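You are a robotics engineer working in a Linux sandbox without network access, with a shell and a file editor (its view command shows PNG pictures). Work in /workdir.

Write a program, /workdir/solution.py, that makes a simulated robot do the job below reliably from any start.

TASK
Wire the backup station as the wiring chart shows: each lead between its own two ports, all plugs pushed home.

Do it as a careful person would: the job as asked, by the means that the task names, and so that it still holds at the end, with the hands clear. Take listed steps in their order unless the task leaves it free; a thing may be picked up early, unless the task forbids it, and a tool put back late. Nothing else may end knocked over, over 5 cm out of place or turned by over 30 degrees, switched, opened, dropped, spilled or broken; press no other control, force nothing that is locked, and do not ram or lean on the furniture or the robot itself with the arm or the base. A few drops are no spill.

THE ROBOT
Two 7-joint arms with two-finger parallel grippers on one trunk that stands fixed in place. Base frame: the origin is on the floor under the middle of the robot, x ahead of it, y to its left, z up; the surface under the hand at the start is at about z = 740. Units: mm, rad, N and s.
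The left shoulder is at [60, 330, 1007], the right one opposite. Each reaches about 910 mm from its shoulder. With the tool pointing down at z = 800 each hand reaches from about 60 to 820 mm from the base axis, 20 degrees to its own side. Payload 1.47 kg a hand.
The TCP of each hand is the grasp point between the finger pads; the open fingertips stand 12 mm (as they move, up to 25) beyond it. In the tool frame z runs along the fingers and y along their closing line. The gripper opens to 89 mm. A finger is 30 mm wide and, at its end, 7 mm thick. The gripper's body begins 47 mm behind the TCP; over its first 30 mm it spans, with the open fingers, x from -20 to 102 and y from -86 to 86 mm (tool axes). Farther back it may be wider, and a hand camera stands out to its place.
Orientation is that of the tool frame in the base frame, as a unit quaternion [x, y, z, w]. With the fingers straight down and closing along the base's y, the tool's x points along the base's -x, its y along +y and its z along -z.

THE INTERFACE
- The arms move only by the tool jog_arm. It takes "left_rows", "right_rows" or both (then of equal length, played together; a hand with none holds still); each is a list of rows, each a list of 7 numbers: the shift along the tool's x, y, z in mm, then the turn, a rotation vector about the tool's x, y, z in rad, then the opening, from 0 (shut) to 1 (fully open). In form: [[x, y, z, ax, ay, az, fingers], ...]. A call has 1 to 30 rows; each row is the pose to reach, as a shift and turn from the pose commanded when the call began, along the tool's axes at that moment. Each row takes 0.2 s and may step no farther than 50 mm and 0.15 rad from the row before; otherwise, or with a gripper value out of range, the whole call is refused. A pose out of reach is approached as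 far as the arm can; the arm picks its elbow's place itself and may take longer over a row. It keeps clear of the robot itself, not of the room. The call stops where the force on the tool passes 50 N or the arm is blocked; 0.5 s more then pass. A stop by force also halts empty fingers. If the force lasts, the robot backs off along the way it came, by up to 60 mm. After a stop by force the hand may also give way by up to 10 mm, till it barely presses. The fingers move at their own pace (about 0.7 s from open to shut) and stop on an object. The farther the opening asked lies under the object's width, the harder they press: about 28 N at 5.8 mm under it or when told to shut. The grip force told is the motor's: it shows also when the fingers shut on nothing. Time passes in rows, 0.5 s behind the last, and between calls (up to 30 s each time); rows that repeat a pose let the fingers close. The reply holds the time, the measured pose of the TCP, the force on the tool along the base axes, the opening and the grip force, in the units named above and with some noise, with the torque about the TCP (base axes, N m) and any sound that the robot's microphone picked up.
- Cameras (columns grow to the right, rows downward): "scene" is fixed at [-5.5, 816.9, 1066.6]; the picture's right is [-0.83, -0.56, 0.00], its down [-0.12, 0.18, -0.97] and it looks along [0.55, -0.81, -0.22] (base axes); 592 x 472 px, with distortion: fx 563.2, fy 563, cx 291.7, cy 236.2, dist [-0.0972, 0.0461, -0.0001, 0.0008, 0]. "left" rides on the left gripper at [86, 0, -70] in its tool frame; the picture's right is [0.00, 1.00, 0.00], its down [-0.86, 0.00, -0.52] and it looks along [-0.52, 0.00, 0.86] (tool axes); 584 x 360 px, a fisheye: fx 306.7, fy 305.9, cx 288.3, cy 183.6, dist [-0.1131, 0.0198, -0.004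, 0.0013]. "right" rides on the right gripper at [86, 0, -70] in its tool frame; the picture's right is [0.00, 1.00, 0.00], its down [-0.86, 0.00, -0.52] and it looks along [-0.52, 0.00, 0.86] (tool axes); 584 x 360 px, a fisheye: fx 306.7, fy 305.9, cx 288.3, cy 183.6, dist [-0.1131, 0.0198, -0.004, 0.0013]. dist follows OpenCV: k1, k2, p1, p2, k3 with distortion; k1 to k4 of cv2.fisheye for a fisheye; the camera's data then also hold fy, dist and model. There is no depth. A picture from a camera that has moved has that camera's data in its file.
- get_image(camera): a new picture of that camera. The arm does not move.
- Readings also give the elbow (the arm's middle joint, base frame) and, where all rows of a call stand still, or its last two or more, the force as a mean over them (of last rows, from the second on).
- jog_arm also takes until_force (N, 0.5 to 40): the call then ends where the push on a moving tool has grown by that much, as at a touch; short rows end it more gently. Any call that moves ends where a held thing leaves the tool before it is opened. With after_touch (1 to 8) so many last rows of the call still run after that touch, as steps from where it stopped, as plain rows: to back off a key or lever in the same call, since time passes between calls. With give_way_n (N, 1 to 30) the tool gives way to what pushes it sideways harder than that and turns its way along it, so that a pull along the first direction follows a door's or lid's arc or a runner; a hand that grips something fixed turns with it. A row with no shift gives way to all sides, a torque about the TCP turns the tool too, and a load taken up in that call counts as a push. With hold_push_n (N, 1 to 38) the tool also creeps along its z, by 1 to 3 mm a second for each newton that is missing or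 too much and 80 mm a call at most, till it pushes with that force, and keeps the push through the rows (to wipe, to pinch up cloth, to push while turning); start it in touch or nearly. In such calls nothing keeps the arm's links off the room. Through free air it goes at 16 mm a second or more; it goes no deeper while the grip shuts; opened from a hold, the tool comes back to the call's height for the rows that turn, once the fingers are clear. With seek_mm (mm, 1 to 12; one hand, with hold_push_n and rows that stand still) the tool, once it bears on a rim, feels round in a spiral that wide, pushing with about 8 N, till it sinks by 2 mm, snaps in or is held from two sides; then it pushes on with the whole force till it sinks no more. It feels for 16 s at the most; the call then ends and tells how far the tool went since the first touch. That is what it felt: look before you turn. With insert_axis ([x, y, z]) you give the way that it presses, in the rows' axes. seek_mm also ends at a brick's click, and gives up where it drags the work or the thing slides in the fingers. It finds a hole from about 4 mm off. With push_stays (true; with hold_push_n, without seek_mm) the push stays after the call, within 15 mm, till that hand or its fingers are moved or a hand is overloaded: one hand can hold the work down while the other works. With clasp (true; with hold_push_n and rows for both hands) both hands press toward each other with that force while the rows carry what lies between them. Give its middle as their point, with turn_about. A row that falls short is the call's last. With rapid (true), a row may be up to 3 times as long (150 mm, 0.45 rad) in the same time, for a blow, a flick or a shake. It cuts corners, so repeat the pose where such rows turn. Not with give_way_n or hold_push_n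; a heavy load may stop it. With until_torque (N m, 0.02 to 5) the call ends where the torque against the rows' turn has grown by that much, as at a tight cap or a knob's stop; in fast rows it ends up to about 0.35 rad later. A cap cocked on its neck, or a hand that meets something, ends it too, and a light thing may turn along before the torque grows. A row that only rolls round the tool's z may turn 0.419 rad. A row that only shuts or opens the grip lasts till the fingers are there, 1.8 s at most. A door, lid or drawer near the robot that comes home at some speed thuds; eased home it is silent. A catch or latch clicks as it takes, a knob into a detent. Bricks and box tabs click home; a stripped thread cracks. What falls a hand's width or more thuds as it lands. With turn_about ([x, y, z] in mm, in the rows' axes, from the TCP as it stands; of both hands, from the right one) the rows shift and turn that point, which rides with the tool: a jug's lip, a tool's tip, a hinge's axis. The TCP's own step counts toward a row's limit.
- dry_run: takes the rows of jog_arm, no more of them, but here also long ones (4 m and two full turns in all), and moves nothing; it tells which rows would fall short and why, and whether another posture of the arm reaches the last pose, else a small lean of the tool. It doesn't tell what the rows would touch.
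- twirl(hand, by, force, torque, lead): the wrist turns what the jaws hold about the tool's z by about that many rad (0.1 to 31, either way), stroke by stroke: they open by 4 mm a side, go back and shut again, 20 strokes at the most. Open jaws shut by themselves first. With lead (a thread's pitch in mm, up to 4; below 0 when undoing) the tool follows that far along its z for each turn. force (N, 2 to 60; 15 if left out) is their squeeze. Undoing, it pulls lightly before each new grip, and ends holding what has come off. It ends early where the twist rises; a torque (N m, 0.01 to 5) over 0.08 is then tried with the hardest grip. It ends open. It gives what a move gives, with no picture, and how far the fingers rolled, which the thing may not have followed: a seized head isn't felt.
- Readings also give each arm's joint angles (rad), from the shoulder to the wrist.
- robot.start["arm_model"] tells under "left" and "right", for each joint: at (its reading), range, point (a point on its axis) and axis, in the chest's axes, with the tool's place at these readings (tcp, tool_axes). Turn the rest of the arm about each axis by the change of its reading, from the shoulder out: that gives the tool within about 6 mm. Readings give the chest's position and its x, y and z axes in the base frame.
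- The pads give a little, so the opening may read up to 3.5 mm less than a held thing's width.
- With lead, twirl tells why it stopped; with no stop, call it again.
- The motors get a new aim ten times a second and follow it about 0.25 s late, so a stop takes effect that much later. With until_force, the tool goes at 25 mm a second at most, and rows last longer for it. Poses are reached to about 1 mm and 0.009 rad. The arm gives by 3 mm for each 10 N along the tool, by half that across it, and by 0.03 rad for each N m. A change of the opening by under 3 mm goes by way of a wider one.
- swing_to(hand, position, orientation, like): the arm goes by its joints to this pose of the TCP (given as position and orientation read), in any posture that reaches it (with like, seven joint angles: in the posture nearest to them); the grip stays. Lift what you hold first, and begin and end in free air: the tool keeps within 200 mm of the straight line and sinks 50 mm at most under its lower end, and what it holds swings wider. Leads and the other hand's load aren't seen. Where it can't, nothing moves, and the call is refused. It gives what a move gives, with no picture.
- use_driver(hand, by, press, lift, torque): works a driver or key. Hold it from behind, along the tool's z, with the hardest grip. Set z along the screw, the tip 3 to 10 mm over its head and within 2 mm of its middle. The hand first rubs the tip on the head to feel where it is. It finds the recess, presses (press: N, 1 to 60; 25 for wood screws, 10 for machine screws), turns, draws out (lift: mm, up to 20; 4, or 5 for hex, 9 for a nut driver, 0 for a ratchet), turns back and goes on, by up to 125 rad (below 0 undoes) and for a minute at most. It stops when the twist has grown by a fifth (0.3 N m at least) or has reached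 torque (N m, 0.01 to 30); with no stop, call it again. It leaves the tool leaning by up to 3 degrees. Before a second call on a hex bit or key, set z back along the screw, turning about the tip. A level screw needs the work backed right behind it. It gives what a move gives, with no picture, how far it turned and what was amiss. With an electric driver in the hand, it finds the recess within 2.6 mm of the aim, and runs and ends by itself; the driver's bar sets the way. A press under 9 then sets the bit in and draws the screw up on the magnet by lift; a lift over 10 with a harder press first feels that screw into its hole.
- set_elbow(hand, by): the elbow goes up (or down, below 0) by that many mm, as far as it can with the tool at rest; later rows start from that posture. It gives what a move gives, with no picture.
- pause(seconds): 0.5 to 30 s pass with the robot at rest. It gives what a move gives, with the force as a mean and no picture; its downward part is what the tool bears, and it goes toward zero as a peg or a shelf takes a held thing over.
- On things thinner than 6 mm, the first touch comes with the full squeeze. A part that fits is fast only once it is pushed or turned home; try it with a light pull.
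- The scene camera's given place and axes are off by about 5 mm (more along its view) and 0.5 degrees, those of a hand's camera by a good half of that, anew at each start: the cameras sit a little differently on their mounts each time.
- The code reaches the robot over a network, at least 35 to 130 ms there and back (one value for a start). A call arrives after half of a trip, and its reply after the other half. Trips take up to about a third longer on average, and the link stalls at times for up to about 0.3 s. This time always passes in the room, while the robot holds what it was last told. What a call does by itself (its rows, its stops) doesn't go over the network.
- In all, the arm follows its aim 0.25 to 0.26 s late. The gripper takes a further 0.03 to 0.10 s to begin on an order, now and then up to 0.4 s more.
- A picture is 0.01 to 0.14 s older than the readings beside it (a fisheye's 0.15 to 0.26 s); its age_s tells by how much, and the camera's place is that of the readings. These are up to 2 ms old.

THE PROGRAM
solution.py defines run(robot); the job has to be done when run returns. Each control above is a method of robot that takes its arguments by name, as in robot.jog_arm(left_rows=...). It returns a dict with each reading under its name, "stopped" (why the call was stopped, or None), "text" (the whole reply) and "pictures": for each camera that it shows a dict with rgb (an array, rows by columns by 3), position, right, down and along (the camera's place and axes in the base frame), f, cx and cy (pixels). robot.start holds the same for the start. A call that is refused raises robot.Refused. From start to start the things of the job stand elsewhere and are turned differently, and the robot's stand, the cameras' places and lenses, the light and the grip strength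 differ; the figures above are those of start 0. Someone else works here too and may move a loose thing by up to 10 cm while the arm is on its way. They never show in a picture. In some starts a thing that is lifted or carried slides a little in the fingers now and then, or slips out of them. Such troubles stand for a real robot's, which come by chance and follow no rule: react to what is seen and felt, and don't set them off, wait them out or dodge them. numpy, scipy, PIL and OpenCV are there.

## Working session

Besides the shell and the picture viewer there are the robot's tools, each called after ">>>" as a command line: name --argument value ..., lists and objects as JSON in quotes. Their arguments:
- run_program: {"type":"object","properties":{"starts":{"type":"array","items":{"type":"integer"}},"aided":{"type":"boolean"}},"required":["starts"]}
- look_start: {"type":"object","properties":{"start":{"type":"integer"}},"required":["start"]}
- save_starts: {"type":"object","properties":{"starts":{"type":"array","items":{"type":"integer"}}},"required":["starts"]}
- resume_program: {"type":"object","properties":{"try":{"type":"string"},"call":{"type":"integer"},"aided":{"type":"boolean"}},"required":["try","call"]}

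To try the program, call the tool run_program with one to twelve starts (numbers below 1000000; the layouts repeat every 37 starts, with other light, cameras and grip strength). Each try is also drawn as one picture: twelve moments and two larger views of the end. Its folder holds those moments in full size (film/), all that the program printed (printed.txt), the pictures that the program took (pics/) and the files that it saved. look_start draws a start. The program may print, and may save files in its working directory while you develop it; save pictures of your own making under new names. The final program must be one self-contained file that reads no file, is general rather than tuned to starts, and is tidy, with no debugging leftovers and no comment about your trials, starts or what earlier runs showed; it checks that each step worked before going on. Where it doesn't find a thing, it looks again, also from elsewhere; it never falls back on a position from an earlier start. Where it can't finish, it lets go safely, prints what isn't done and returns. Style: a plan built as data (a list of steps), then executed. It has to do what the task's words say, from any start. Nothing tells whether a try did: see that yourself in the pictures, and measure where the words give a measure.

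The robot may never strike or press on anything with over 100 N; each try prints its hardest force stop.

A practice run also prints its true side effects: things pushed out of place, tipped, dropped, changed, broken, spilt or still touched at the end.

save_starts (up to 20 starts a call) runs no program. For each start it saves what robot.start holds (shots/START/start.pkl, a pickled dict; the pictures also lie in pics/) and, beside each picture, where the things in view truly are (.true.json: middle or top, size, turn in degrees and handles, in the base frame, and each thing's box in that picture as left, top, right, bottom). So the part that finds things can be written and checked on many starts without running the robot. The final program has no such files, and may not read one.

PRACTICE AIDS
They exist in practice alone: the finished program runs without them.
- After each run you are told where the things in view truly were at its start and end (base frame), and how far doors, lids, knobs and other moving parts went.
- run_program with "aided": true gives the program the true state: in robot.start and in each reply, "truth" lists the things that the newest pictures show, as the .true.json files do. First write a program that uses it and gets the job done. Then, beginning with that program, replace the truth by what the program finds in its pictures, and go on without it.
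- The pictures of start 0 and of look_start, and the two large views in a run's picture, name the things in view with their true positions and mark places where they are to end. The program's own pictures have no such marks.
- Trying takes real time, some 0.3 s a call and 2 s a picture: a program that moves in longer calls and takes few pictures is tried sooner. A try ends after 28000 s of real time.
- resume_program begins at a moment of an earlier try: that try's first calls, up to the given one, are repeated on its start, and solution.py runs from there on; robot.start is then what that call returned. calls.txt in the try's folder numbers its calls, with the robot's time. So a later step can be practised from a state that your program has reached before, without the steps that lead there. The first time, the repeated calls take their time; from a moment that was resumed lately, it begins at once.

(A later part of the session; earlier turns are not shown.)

```bash
cd /workdir; ls; cat mk.sh; cat src/a_model.py src/b_vision.py
```

```text
__pycache__
boxes.py
cal.pkl
chk.py
core.py
dat.py
dev.py
ev.py
exp1.py
fing.py
geo.py
kin.py
lay.pkl
lay.py
lg.py
m.py
mk.sh
mont.py
mot.py
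pics
rowfind.py
rows.pkl
runs
shots
solution.py
src
start0
t1.py
t2.py
t3.py
t4.py
v
#!/bin/bash
# mk.sh final | dev | truth
cd /workdir
cat src/a_model.py src/b_vision.py src/c_hand.py src/d_plan.py src/e_job.py > core.py
cp core.py solution.py
[ "$1" = dev ] && { echo "USE_TRUTH = False" >> solution.py; cat dev.py >> solution.py; }
[ "$1" = truth ] && { echo "USE_TRUTH = True" >> solution.py; cat dev.py >> solution.py; }
python -m py_compile solution.py && wc -l core.py
"""Wires the backup station as its chart shows.

All work is done in the station's frame: x runs into the devices from the plane of their ports, y along the row
to the left, z up from the table. Lengths are in mm, angles in degrees unless a name says otherwise.
"""
import functools
import itertools
import time
from collections import namedtuple

import cv2
import numpy as np
from scipy.ndimage import map_coordinates
from scipy.spatial.transform import Rotation

# ---------------------------------------------------------------- the station and its leads

Kind = namedtuple('Kind', 'width height length tip tip_width tip_height round')
USB = Kind(17, 11, 30, 8, 12, 4.6, False)
VIDEO = Kind(21, 11, 30, 8, 14, 4.6, False)
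DC = Kind(12, 12, 32, 7.5, 5.5, 5.5, True)
SLEEVE = 11  # length of the sleeve between a plug's body and its cable
LEADS = {'red': DC, 'black': DC, 'white': VIDEO, 'yellow': USB, 'blue': USB}

Port = namedtuple('Port', 'name y kind')
PORTS = [
    Port('card station DATA', 376, USB), Port('desk drive DATA', 257, USB),
    Port('hub USB 1', 154, USB), Port('hub USB 2', 92, USB),
    Port('hub VIDEO', 30, VIDEO), Port('hub DC IN', -32, DC),
    Port('monitor VIDEO', -141, VIDEO), Port('monitor DC IN', -210, DC),
    Port('power station 19 V', -315, DC), Port('power station 12 V', -377, DC),
]
PORT_HEIGHT = 36

# Boxes as spans in x, y and z: the devices, the monitor's screen, a handle and the back rail.
FIXTURES = [
    ((0, 114), (321, 433), (0, 93)), ((0, 114), (223, 291), (0, 133)), ((0, 114), (-65, 189), (0, 83)),
    ((0, 114), (-247, -103), (0, 71)), ((0, 114), (-409, -283), (0, 121)), ((25, 70), (-247, -103), (0, 153)),
    ((40, 62), (-397, -295), (0, 151)), ((110, 137), (-468, 468), (0, 36)),
]
WALL = ((165, 900), (-2000, 2000), (0, 2000))
TABLE = np.array([(-260, 160), (-635, 635)])
TABLE_Z = 740  # about; a touch tells it better

# ---------------------------------------------------------------- the hand

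FULL_OPENING = 89
EYE = np.array([86., 0, -70])
EYE_AXES = np.array([[0, 1, 0], [-0.8552, 0, -0.5183], [-0.5183, 0, 0.8552]])
SHOULDER = np.array([60., 330, 0])  # the left one, from the chest
# Boxes in the tool's frame: the gripper's body in two parts, its drive, the camera and the wrist.
HAND_BOXES = [
    ((-22, 22), (-55, 55), (-77, -47)), ((-35, 35), (-62, 62), (-130, -77)), ((-60, -35), (-35, 35), (-130, -85)),
    ((35, 107), (-25, 25), (-110, -62)), ((-50, 50), (-50, 50), (-200, -130)),
]
FINGERS_DOWN = np.diag([-1., 1, -1])
UP = np.array([0, 0, 1.])


def heading(yaw):
    return np.array([np.cos(np.radians(yaw)), np.sin(np.radians(yaw)), 0])


def wrap(angle):
    return (angle + 180) % 360 - 180


def corners(*spans):
    return np.array(list(itertools.product(*spans)), float)


def finger_length(opening):
    """How far the fingertips stand beyond the TCP."""
    return float(np.interp(opening, [0, 20, 40, 60, 75, 89], [24.6, 24.8, 23.8, 20.8, 17, 12]))


def finger_boxes(opening):
    """The pads, fingers and knuckles as boxes in the tool's frame."""
    half, end = opening / 2, finger_length(opening)
    parts = [(7.5, end - 18, end), (14, end - 48, end - 16), (26, end - 62, end - 42), (42, end - 85, end - 60)]
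    return [((-15, 15), (side * half, side * (half + thick)), (z0, z1)) for side in (-1, 1) for thick, z0, z1 in parts]


# ---------------------------------------------------------------- pictures

class Frame:
    """The station's frame as it stands in the robot's base frame."""

    def __init__(self, origin=(0, 0, TABLE_Z), yaw=0.):
        self.origin, self.yaw = np.array(origin, float), yaw
        self.axes = Rotation.from_euler('z', yaw, degrees=True).as_matrix()

    def point(self, base_point):
        return (np.asarray(base_point, float) - self.origin) @ self.axes

    def to_base(self, point):
        return self.origin + self.axes @ point


class Picture:
    """A camera's picture with its lens and place in a frame."""

    def __init__(self, data, frame, mount_shift=(0, 0, 0), opening=FULL_OPENING):
        self.rgb, self.opening = data['rgb'], opening
        left, _, right = np.linalg.svd([data['right'], data['down'], data['along']])
        self.axes = left @ right @ frame.axes
        self.tool_axes = self.axes.T @ EYE_AXES
        self.tcp = frame.point(data['position']) - self.tool_axes @ EYE
        self.eye = frame.point(data['position']) + np.asarray(mount_shift) @ self.axes
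        self.focus = np.array([data['f'], data.get('fy', data['f'])])
        self.centre = np.array([data['cx'], data['cy']])
        self.dist = np.array(data['dist'], float)
        self.fisheye = data['model'] == 'fisheye'

    def _bend(self, angle):
        return np.polyval([*self.dist[3::-1], 1], angle * angle)

    def pixels(self, points):
        """Where points appear in a hand camera's picture."""
        seen = (points - self.eye) @ self.axes.T
        off_axis = np.hypot(seen[..., 0], seen[..., 1]) + 1e-9
        angle = np.arctan2(off_axis, seen[..., 2])
        return self.centre + self.focus * seen[..., :2] * (angle * self._bend(angle) / off_axis)[..., None]

    def ray(self, pixel):
        flat = (np.asarray(pixel, float) - self.centre) / self.focus
        if not self.fisheye:
            flat = cv2.undistortPoints(flat.reshape(1, 1, 2), np.eye(3), self.dist).ravel()
            return np.append(flat, 1) @ self.axes
        angle = radius = np.linalg.norm(flat) + 1e-9
        for _ in range(15):
            angle = radius / self._bend(angle)
        return np.append(flat * np.sin(angle) / radius, np.cos(angle)) @ self.axes

    def onto_plane(self, points, z):
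        """Where points appear to lie on a level plane, as seen from the camera."""
        sight = points - self.eye
        return self.eye[:2] + sight[:, :2] * ((z - self.eye[2]) / np.minimum(sight[:, 2], -5))[:, None]

    def sample(self, points):
        """The colours at a grid of points, and which of the points the picture covers."""
        at = self.pixels(points).astype(np.float32)
        rows, columns = self.rgb.shape[:2]
        covered = ((at > 1) & (at < [columns - 2, rows - 2])).all(-1)
        covered &= np.linalg.norm((at - self.centre) / self.focus, axis=-1) < 0.92
        return cv2.remap(self.rgb.astype(np.float32), at[..., 0], at[..., 1], cv2.INTER_LINEAR), covered


def find_mount_shift(picture):
    """How far a hand camera sits off its nominal place, from the outline of the open fingers."""
    half = picture.opening / 2
    outline = [((15, half + 2.5, 11.4), (15, half + 6, 11.4), (0, 0, 1), 6),
               ((11, half, 12.1), (-12, half, 12.1), (0, -1, 0), 12),
               ((-15, half, 7), (-15, half, -24), (0, -1, 0), 14),
               ((15, half + 7.2, 10), (15, half + 7.2, -3), (0, 1, 0), 10)]
    points, normals = [], []
    for side, (first, last, outward, count) in itertools.product((-1, 1), outline):
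        to_frame = picture.tool_axes * [1, side, 1]
        edge = picture.tcp + np.linspace(first, last, count) @ to_frame.T
        at = picture.pixels(edge)
        normal = (at[-1] - at[0])[::-1] * [1, -1] / np.linalg.norm(at[-1] - at[0])
        normal *= np.sign(normal @ (picture.pixels(edge[0] + to_frame @ outward) - at[0]))
        points.append(edge)
        normals += [normal] * count
    points, normals = np.vstack(points), np.array(normals)
    bright = cv2.GaussianBlur(picture.rgb.max(2).astype(np.float32), (0, 0), 0.8)
    best = np.zeros(3)
    for step, reach, gap in ((1, 11, 2), (0.4, 4, 1.2), (0.15, 4, 1)):
        shifts = best + corners(*[np.arange(-reach, reach + 1) * step] * 3)
        at = picture.pixels(points - (shifts @ picture.axes)[:, None])
        outer, inner = (map_coordinates(bright, (at + s * normals).T[::-1], order=1, mode='nearest')
                        for s in (gap, -gap))
        best = shifts[(np.sign(outer - inner) * np.sqrt(abs(outer - inner))).mean(0).argmax()]
    return best


def find_bezels(picture):
    """The light plates with a dark hole in their middle, taken to be at the ports' height: x, y and a weight."""
    grey = cv2.resize(picture.rgb.min(2), None, fx=2, fy=2, interpolation=cv2.INTER_CUBIC)
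    found = []
    for level in (30, 40, 52, 65, 80, 100, 120, 145, 170):
        outlines, tree = cv2.findContours((grey > level).astype(np.uint8), cv2.RETR_CCOMP, cv2.CHAIN_APPROX_NONE)
        for index, outline in enumerate(outlines):
            parent = tree[0][index][3]
            if parent < 0 or len(outline) < 8:
                continue
            hole, plate = cv2.moments(outline), cv2.moments(outlines[parent])
            if hole['m00'] < 5 or not 0.03 < hole['m00'] / plate['m00'] < 0.35:
                continue
            hole_at, plate_at = (np.array([m['m10'], m['m01']]) / m['m00'] for m in (hole, plate))
            if (np.linalg.norm(hole_at - plate_at) > 0.15 * np.sqrt(plate['m00'])
                    or plate['m00'] < 0.85 * cv2.contourArea(cv2.convexHull(outlines[parent]))):
                continue
            ray = picture.ray(plate_at / 2 - 0.25)
            if ray[2] > -0.1:
                continue
            sight = ray * (PORT_HEIGHT - picture.eye[2]) / ray[2]
            place = (picture.eye + sight)[:2]
            area = plate['m00'] / 4 * (sight @ sight) / picture.focus.prod()
            if 100 < area < 700 and all(np.linalg.norm(place - other[:2]) > 8 for other in found):
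                found.append(np.append(place, (100 * ray[2] / np.linalg.norm(sight)) ** 4))
    return found


def fit_row(bezels):
    """Fits the row of ports to bezels: its middle, its yaw, and how many of the ports were seen."""
    places, weights = np.reshape(bezels, (-1, 3))[:, :2], np.reshape(bezels, (-1, 3))[:, 2]
    offsets = np.array([port.y for port in PORTS])
    spans = offsets[:, None] - offsets
    best_score, best_gaps = 0, None
    for first, second in itertools.permutations(places, 2):
        span = np.linalg.norm(first - second)
        if span < 90 or first[1] < second[1]:
            continue
        for index in np.nonzero(abs(spans - span) < 8)[0]:
            row = first + (offsets - offsets[index])[:, None] * (first - second) / span
            gaps = np.linalg.norm(row[:, None] - places, axis=2)
            score = np.maximum(0, 1 - (gaps.min(1) / 12) ** 2).sum()
            if score > best_score:
                best_score, best_gaps = score, gaps
    if best_gaps is None:
        return None, None, 0
    ports, seen = np.nonzero(best_gaps < 12)
    along = np.polyfit(offsets[ports], places[seen], 1, w=np.sqrt(weights[seen]))[0]
    along /= np.linalg.norm(along)
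    middle = np.average(places[seen] - offsets[ports, None] * along, axis=0, weights=weights[seen])
    return middle, np.degrees(np.arctan2(-along[0], along[1])), len(set(ports))


def ramp(value, low, high):
    return np.clip((value - low) / (high - low), 0, 1)


def colour_maps(relative):
    """How much each pixel looks like each lead, from its colour relative to a neutral background."""
    red, green, blue = np.moveaxis(relative, -1, 0)
    most, least = relative.max(-1), relative.min(-1)
    scale = np.maximum(most, 0.45)
    neutral = 1 - ramp((most - least) / scale, 0.25, 0.45)
    return {
        'blue': ramp((blue - red) / scale, 0.2, 0.55),
        'yellow': ramp((np.minimum(red, green) - blue) / scale, 0.17, 0.5),
        'red': ramp((red - np.maximum(green, blue)) / scale, 0.25, 0.6),
        'white': ramp(least, 1.08, 1.32) * neutral,
        'black': (1 - ramp(most, 0.38, 0.66)) * neutral,
    }


def read_chart(picture):
    """The colour of the lead that the chart draws at each port, or None if it can't be made out."""
    z, y = np.mgrid[195:265, -170:255]
    rgb, _ = picture.sample(np.dstack([np.full_like(y, WALL[0][0]), y, z]))
    maps = colour_maps(rgb / np.maximum(np.median(rgb[:30], axis=(0, 1)), 8))
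    maps['white'] = 1 - np.max([value for colour, value in maps.items() if colour != 'white'], axis=0)
    maps = {colour: cv2.blur(value, (5, 7)) for colour, value in maps.items()}
    readings = []
    for mark_z, shift in itertools.product(range(229, 258, 2), range(-20, 21)):
        cells = [(mark_z - z[0, 0], int(0.458 * port.y + 42.5 + shift - y[0, 0])) for port in PORTS]
        readings.append([max((maps[colour][cell], colour) for colour, kind in LEADS.items() if kind == port.kind)
                         for port, cell in zip(PORTS, cells)])
    clearness, colours = zip(*max(readings, key=lambda marks: sum(value for value, _ in marks)))
    if min(clearness) > 0.5 and all(colours.count(colour) == 2 for colour in LEADS):
        return dict(zip(PORTS, colours))
    return None


def plug_parts(kind):
    """Corner points of a plug's body, sleeve and tip; x runs to its tip from the middle of the body."""
    turn = np.radians(np.arange(22.5, 360, 45))
    ring = np.c_[np.cos(turn), np.sin(turn)]
    outline = ring * 0.53 if kind.round else corners((-0.5, 0.5), (-0.5, 0.5))
    end = kind.length / 2
    sections = [[(x, outline * (kind.width, kind.height)) for x in (-end, end)],
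                [(-end, ring * 3.8), (-end - SLEEVE - 5, ring * 2.4)],
                [(x, outline * (kind.tip_width, kind.tip_height)) for x in (end, end + kind.tip)]]
    return [np.array([(x, *point) for x, section in part for point in section]) for part in sections]


class Plug(namedtuple('Plug', 'colour at yaw score', defaults=(0, 0))):
    """A plug: the middle of its body, and the way its tip points."""

    @property
    def kind(self):
        return LEADS[self.colour]

    @property
    def parts(self):
        axes = np.array([heading(self.yaw), heading(self.yaw + 90), UP])
        return [self.at + points @ axes for points in plug_parts(self.kind)]

    def distance(self, other):
        return np.linalg.norm((self.at - other.at)[:2])


def disc(radius):
    return cv2.getStructuringElement(cv2.MORPH_ELLIPSE, (2 * radius + 1,) * 2)


class TopView:
    """The table as seen from above in 1 mm cells, made from one hand picture; rows run along x, columns along y."""

    PLANE = 6

    def __init__(self, picture, fixed_boxes):
        self.picture = picture
        reach = 1.4 * picture.eye[2]
        self.corner, far = (np.clip(picture.eye[:2] + way * reach, *TABLE.T).astype(int) for way in (-1, 1))
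        x, y = np.mgrid[self.corner[0]:far[0], self.corner[1]:far[1]]
        self.rgb, covered = picture.sample(np.dstack([x, y, np.full_like(x, self.PLANE)]))
        hidden = np.zeros(x.shape, np.uint8)
        for box in fixed_boxes:
            self.draw(hidden, corners(*box))
        for box in finger_boxes(picture.opening):
            self.draw(hidden, picture.tcp + corners(*box) @ picture.tool_axes.T)
        near = np.hypot(x - picture.eye[0], y - picture.eye[1]) < reach
        self.valid = covered & near & (cv2.dilate(hidden, disc(3)) == 0)
        maps = colour_maps(self.rgb / self._table_colour())
        self.maps = {colour: (value * self.valid).astype(np.float32) for colour, value in maps.items()}
        self.clutter = np.max(list(self.maps.values()), axis=0)

    def draw(self, image, points, corner=None):
        """Fills the outline that a convex solid has in this view."""
        cells = self.picture.onto_plane(points, self.PLANE) - (self.corner if corner is None else corner)
        cv2.fillConvexPoly(image, cv2.convexHull(np.round(cells[:, ::-1] * 8).astype(np.int32)), 1, shift=3)

    def _table_colour(self):
        """The colour of the bare table at each place, with its light and shade."""
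        small, valid = self.rgb[::4, ::4], self.valid[::4, ::4]
        if not valid.any():
            return np.ones(3)
        usual = np.maximum(np.median(small[valid], axis=0), 8)
        relative = small / usual
        bare = (valid & (relative.min(-1) > 0.75 * relative.max(-1))).astype(np.float32)[..., None]
        filler = (cv2.GaussianBlur(small * bare, (0, 0), 4) + 1e-3 * usual) / (
            cv2.GaussianBlur(bare, (0, 0), 4)[..., None] + 1e-3)
        smooth = cv2.medianBlur(np.where(bare > 0, small, filler).astype(np.uint8), 13)
        smooth = cv2.GaussianBlur(smooth.astype(np.float32), (0, 0), 0.7)
        rows, columns = np.indices(self.valid.shape, np.float32) / 4
        return np.maximum(cv2.remap(smooth, columns, rows, cv2.INTER_LINEAR, borderMode=cv2.BORDER_REPLICATE), 8)

    def patch(self, image, at, reach):
        """A square cut-out round a place, zero beyond the view, and the place of its first cell."""
        first = np.round(at[:2] - self.corner) - reach
        cut = cv2.warpAffine(image, np.array([[1, 0, -first[1]], [0, 1, -first[0]]]), (2 * reach + 1,) * 2)
        return cut, self.corner + first

    def shows(self, at):
        return self.patch(self.valid.astype(np.float32), at, 20)[0].mean() > 0.7

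    def _match(self, evidence, plug, slack):
        """The best place within some slack for a plug of a given yaw, by its outline."""
        cut, corner = self.patch(evidence, plug.at, 42 + slack)
        body, sleeve = np.zeros((2, 85, 85), np.uint8)
        for image, points in zip((body, sleeve), plug.parts):
            self.draw(image, points, corner + slack)
        inside = body | sleeve
        rim = cv2.dilate(body, disc(5)) & ~inside & 1
        core = cv2.erode(body, disc(3))
        template = (inside - 0.6 * core + 0.5 * (sleeve > body) - rim).astype(np.float32)
        scores = cv2.matchTemplate(cut, template, cv2.TM_CCORR) / abs(template).sum()
        best = np.unravel_index(scores.argmax(), scores.shape)
        return plug._replace(at=plug.at + np.append(np.subtract(best, slack), 0), score=float(scores[best]))

    def evidence(self, colour):
        own = self.maps[colour]
        others = np.max([value for name, value in self.maps.items() if name != colour], axis=0)
        return (own - (1 - own) * (1 - 0.8 * others) * self.valid).astype(np.float32)

    def plugs(self, colour):
        """The loose plugs of one colour, the clearest first."""
        evidence = self.evidence(colour)
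        mass = cv2.GaussianBlur(self.maps[colour], (0, 0), 4.5)
        peaks = np.argwhere((mass == cv2.dilate(mass, disc(8))) & (mass > 0.5))
        seeds = [Plug(colour, np.append(self.corner + cell, LEADS[colour].height / 2), 0, mass[tuple(cell)])
                 for cell in peaks]
        found = []
        for plug in clearest(seeds, 9)[:6]:
            for span, stride, slack in ((180, 15, 12), (12, 4, 4), (3, 1, 2)):
                plug = max((self._match(evidence, plug._replace(yaw=wrap(plug.yaw + turn)), slack)
                            for turn in np.arange(-span, span + 1, stride)), key=lambda p: p.score)
            found.append(plug)
        return [plug for plug in clearest(found, 12) if plug.score > 0.35]


def clearest(plugs, apart):
    """Plugs by falling score, without those that lie close to a clearer one."""
    kept = []
    for plug in sorted(plugs, key=lambda p: -p.score):
        if all(plug.distance(other) > apart for other in kept):
            kept.append(plug)
    return kept
```

```bash
cd /workdir; cat src/c_hand.py src/d_plan.py
```

```text
# ---------------------------------------------------------------- moving a hand

class Setback(Exception):
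    """Something went wrong with a step, which may be tried again."""


class Pose(namedtuple('Pose', 'at yaw pitch roll', defaults=(0, 0, 0))):
    """A pose of the TCP. The yaw counts on past a full turn, as the wrist winds; pitch points the fingers ahead."""

    @property
    def axes(self):
        return Rotation.from_euler('ZXY', [self.yaw, self.roll, -self.pitch], degrees=True).as_matrix() @ FINGERS_DOWN

    def moved(self, shift):
        return self._replace(at=self.at + shift)

    def at_height(self, z):
        return self.moved(UP * (z - self.at[2]))


def path(start, goals, step, turn=8):
    """Poses in small steps from a start through some goals."""
    poses = []
    for goal in goals:
        first, last = (np.r_[pose.at, pose[1:]] for pose in (start, goal))
        count = int(max(np.linalg.norm((last - first)[:3]) / step, abs(last - first)[3:].sum() / turn)) + 1
        poses += [Pose(row[:3], *row[3:]) for row in np.linspace(first, last, count + 1)[1:]]
        start = goal
    return poses


class Rig:
    """The robot, its newest readings and the frame in which they are told."""

    def __init__(self, robot):
        self.robot, self.reply, self.frame = robot, dict(robot.start), Frame()

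    def call(self, control, **arguments):
        try:
            self.reply.update(getattr(self.robot, control)(**arguments))
        except self.robot.Refused as refusal:
            raise Setback(f'{control} was refused: {refusal}') from refusal
        return self.reply


class Hand:
    """One arm with its gripper and camera."""

    def __init__(self, rig, name):
        self.rig, self.name = rig, name
        self.side = 1 if name == 'left' else -1
        self.shoulder = rig.reply['chest position'] + SHOULDER * (1, self.side, 1)
        self.opening = min(self.width, FULL_OPENING)
        self.mount_shift = find_mount_shift(Picture(rig.reply['pictures'][name], rig.frame, opening=self.width))
        self.aim = Pose(np.zeros(3))
        self.aim = self.pose

    def _read(self, what):
        return np.array(self.rig.reply[f'{self.name}_{what}'], float)

    @property
    def width(self):
        return float(self._read('grip_width'))

    @property
    def force(self):
        return self._read('contact_force') @ self.rig.frame.axes

    @property
    def pose(self):
        axes = self.rig.frame.axes.T @ Rotation.from_quat(self._read('orientation')).as_matrix()
        yaw, roll, lean = Rotation.from_matrix(axes @ FINGERS_DOWN).as_euler('ZXY', degrees=True)
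        return Pose(self.rig.frame.point(self._read('position')), self.aim.yaw + wrap(yaw - self.aim.yaw), -lean, roll)

    def picture(self):
        time.sleep(0.25)  # a picture is that much older than the camera place given with it
        data = self.rig.call('get_image', camera=self.name)['pictures'][self.name]
        return Picture(data, self.rig.frame, self.mount_shift, self.width)

    def strain(self, pose):
        """How near a pose is to the limits of the arm's length and of its wrist: 0 well within, infinite beyond."""
        fingers, outward = pose.axes[:, 2], pose.at - self.rig.frame.point(self.shoulder)
        flange = outward - 247 * fingers
        stretch = np.hypot(flange @ fingers, np.linalg.norm(np.cross(flange, fingers)) - 76)
        twist = self.side * (pose.yaw - np.degrees(np.arctan2(outward[1], outward[0])))
        margins = np.array([(645 - stretch) / 35, (twist + 38) / 18, (393 - twist) / 18])
        return 30 * np.maximum(0, 1 - margins).sum() if margins.min() > 0 else np.inf

    def effort(self, pose):
        return self.strain(pose) + abs(pose.yaw - self.aim.yaw) / 40

    def windings(self, pose):
        """The pose in each winding of the wrist that may reach it."""
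        poses = [pose._replace(yaw=wrap(pose.yaw) + turns * 360) for turns in (-1, 0, 1)]
        return [pose for pose in poses if self.strain(pose) < np.inf]

    def can_follow(self, goals):
        rows = self._rows(path(self.aim, goals, 400, 60))
        return 'short' not in self.rig.call('dry_run', **rows)['text']

    def _rows(self, poses):
        back = self.aim.axes.T
        rows = [np.r_[back @ (pose.at - self.aim.at), Rotation.from_matrix(back @ pose.axes).as_rotvec(),
                      self.opening / FULL_OPENING].tolist() for pose in poses]
        return {f'{self.name}_rows': rows}

    def jog(self, poses, **options):
        """Runs through some poses in one call; tells whether the hand got to the last."""
        stopped = self.rig.call('jog_arm', **self._rows(poses), **options)['stopped']
        self.aim, goal = poses[len(poses) // 2], poses[-1]
        reached = self.pose
        arrived = (not stopped and np.linalg.norm(reached.at - goal.at) < 5
                   and abs(np.subtract(reached[1:], goal[1:])).max() < 2.5)
        self.aim = goal if arrived else reached
        return arrived

    def move(self, goal, step=45, **options):
        """Goes straight to a pose; tells whether the hand got there."""
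        poses = path(self.aim, [goal], step)
        return all(self.jog(poses[first:first + 20], **options) for first in range(0, len(poses), 20))

    def go(self, *goals, step=45):
        """Goes through some poses, which it has to reach."""
        for goal in goals:
            if not (self.move(goal, step) or not self.rig.reply['stopped'] and self.move(goal, step)):
                raise Setback(f'the {self.name} hand fell short: {self.rig.reply["stopped"] or "out of reach"}')

    def settle(self):
        """Takes out what the hand stands off its aim."""
        goal = self.aim
        for _ in range(2):
            if np.linalg.norm(self.pose.at - goal.at) > 0.9:
                self.aim = self.pose
                self.go(goal)

    def set_opening(self, opening):
        self.opening = opening
        self.jog([self.aim] * 2)


# ---------------------------------------------------------------- planning ways and grips

TRAVEL_HEIGHTS = (95, 135, 175, 215)
FLOOR = 1.5  # what is left between the fingertips and the table at a grip
# Turns of the hand against the plug, each with its cost and its best pitch. Only 0 can go on to a port.
TURNS = {0: (0, 8), 180: (12, 8), 90: (10, 20), -90: (10, 20), 35: (40, 14), -35: (40, 14), 60: (45, 20), -60: (45, 20)}
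PITCHES = (2, 8, 14, 20, 27)

Grip = namedtuple('Grip', 'hand pose turn opening home')


@functools.lru_cache
def hand_points(opening):
    """Points all through the hand, in the tool's frame."""
    return np.vstack([corners(*[np.linspace(a, b, int(abs(b - a) / 11) + 2) for a, b in box])
                      for box in finger_boxes(opening) + HAND_BOXES])


def clearance(pose, opening, boxes):
    """The least room between the hand and some boxes; below 0 where it runs into them."""
    points = pose.at + hand_points(round(opening)) @ pose.axes.T
    spans = np.array(boxes + [WALL], float)[:, None]
    return np.maximum(spans[..., 0] - points, points - spans[..., 1]).max(2).min()


def route(start, goal, opening, boxes):
    """A way up, across and down, as low as the boxes allow."""
    room = min(18, 2 + 0.3 * np.linalg.norm((goal.at - start.at)[:2]) + 0.2 * abs(goal.yaw - start.yaw))
    for height in TRAVEL_HEIGHTS:
        above = [pose.at_height(max(height, pose.at[2])) for pose in (start, goal)]
        if all(clearance(pose, opening, boxes) > room for pose in above[:1] + path(above[0], above[1:], 25, 20)):
            break
    rise = above[:1] if above[0].at[2] > start.at[2] + 1 else []
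    return rise + above[1:] + ([goal] if above[1].at[2] > goal.at[2] else [])


def seated(colour, port):
    """A plug as it stands when pushed home."""
    return Plug(colour, np.array([-port.kind.length / 2, port.y, PORT_HEIGHT]))


def seated_box(port):
    half = port.kind.width / 2
    return (-port.kind.length - SLEEVE, 0), (port.y - half, port.y + half), (PORT_HEIGHT - 7, PORT_HEIGHT + 7)


def span_across(plug, turn):
    """The plug's extent along the closing line of a hand that is turned against it."""
    return abs(heading(turn)) @ (plug.kind.width, plug.kind.length, 0)


def grip_pose(plug, turn, pitch):
    """The pose in which the fingertips stand beside a plug, with its front part ahead of them."""
    pose = Pose(np.zeros(3), plug.yaw + turn, pitch)
    tips = corners((-15, 15), (0,), (finger_length(20),)) @ pose.axes.T
    middle = plug.at - (6 if plug.kind.round else 8) * heading(pose.yaw)
    return pose._replace(at=np.append((middle - tips.mean(0))[:2], FLOOR - tips[:, 2].min()))


def pose_to_bring(plug, grip, target, roll=0):
    """The pose that brings a plug, taken in a grip pose, to where a target plug stands."""
    in_hand = grip.axes.T @ (plug.at - grip.at) * (1, 0, 1)
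    pose = Pose(target.at, grip.yaw + wrap(target.yaw - plug.yaw), grip.pitch, roll)
    return pose.moved(-pose.axes @ in_hand)


def grips(hands, plug, port, boxes, turns=TURNS):
    """All ways to take a plug, each with a cost; one with a home pose can go straight on to the port."""
    found = []
    for turn, pitch in itertools.product(turns, PITCHES):
        pose, opening = grip_pose(plug, turn, pitch), span_across(plug, turn) + 10
        room = min(clearance(pose.moved(UP * lift), opening, boxes) for lift in (0, 30, 60))
        if room < 2:
            continue
        cost = TURNS[turn][0] + abs(pitch - TURNS[turn][1]) + 4 * max(0, 9 - room)
        rolls = () if turn or not port else (0, 15, -15, 30, -30) if plug.kind.round else (0,)
        homes = [pose_to_bring(plug, pose, seated(plug.colour, port), roll) for roll in rolls]
        homes = [(home, clearance(home, opening, FIXTURES)) for home in homes]
        for hand in hands:
            for start in hand.windings(pose):
                grip, effort = Grip(hand, start, turn, opening, None), cost + hand.effort(start)
                found.append((effort + 70, grip))
                found += [(effort + hand.strain(end) + abs(end.roll) + 4 * max(0, 5 - room), grip._replace(home=end))
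                          for home, room in homes if room > 1
                          for end in hand.windings(home) if abs(end.yaw - start.yaw) < 200]
    return found


def landing(view, plug, grip):
    """An opening, and a shift along the hand's heading, at which the fingers come down on the least clutter."""
    own = np.zeros(view.valid.shape, np.uint8)
    for points in plug.parts:
        view.draw(own, points)
    clutter = view.clutter * (1 - cv2.dilate(own, disc(2)))
    middle = (grip.pose.at + grip.pose.axes[:, 2] * finger_length(20))[:2] - view.corner
    ahead, aside = heading(grip.pose.yaw)[:2], heading(grip.pose.yaw + 90)[:2]
    options = []
    for wider, shift in itertools.product((0, -3, 6, 14), (0,) if grip.turn else range(-70, 71, 10)):
        half = (grip.opening + wider) / 2
        across = np.arange(half - 0.5, half + 8.5)
        cells = middle + corners(np.arange(-16, 17) + shift, np.r_[across, -across]) @ [ahead, aside]
        covered = map_coordinates(clutter, cells.T, order=1).sum()
        options.append((covered + abs(wider) * 0.6 + (25 + abs(shift) / 5) * (shift != 0), 2 * half, shift))
    return sorted(options)
```

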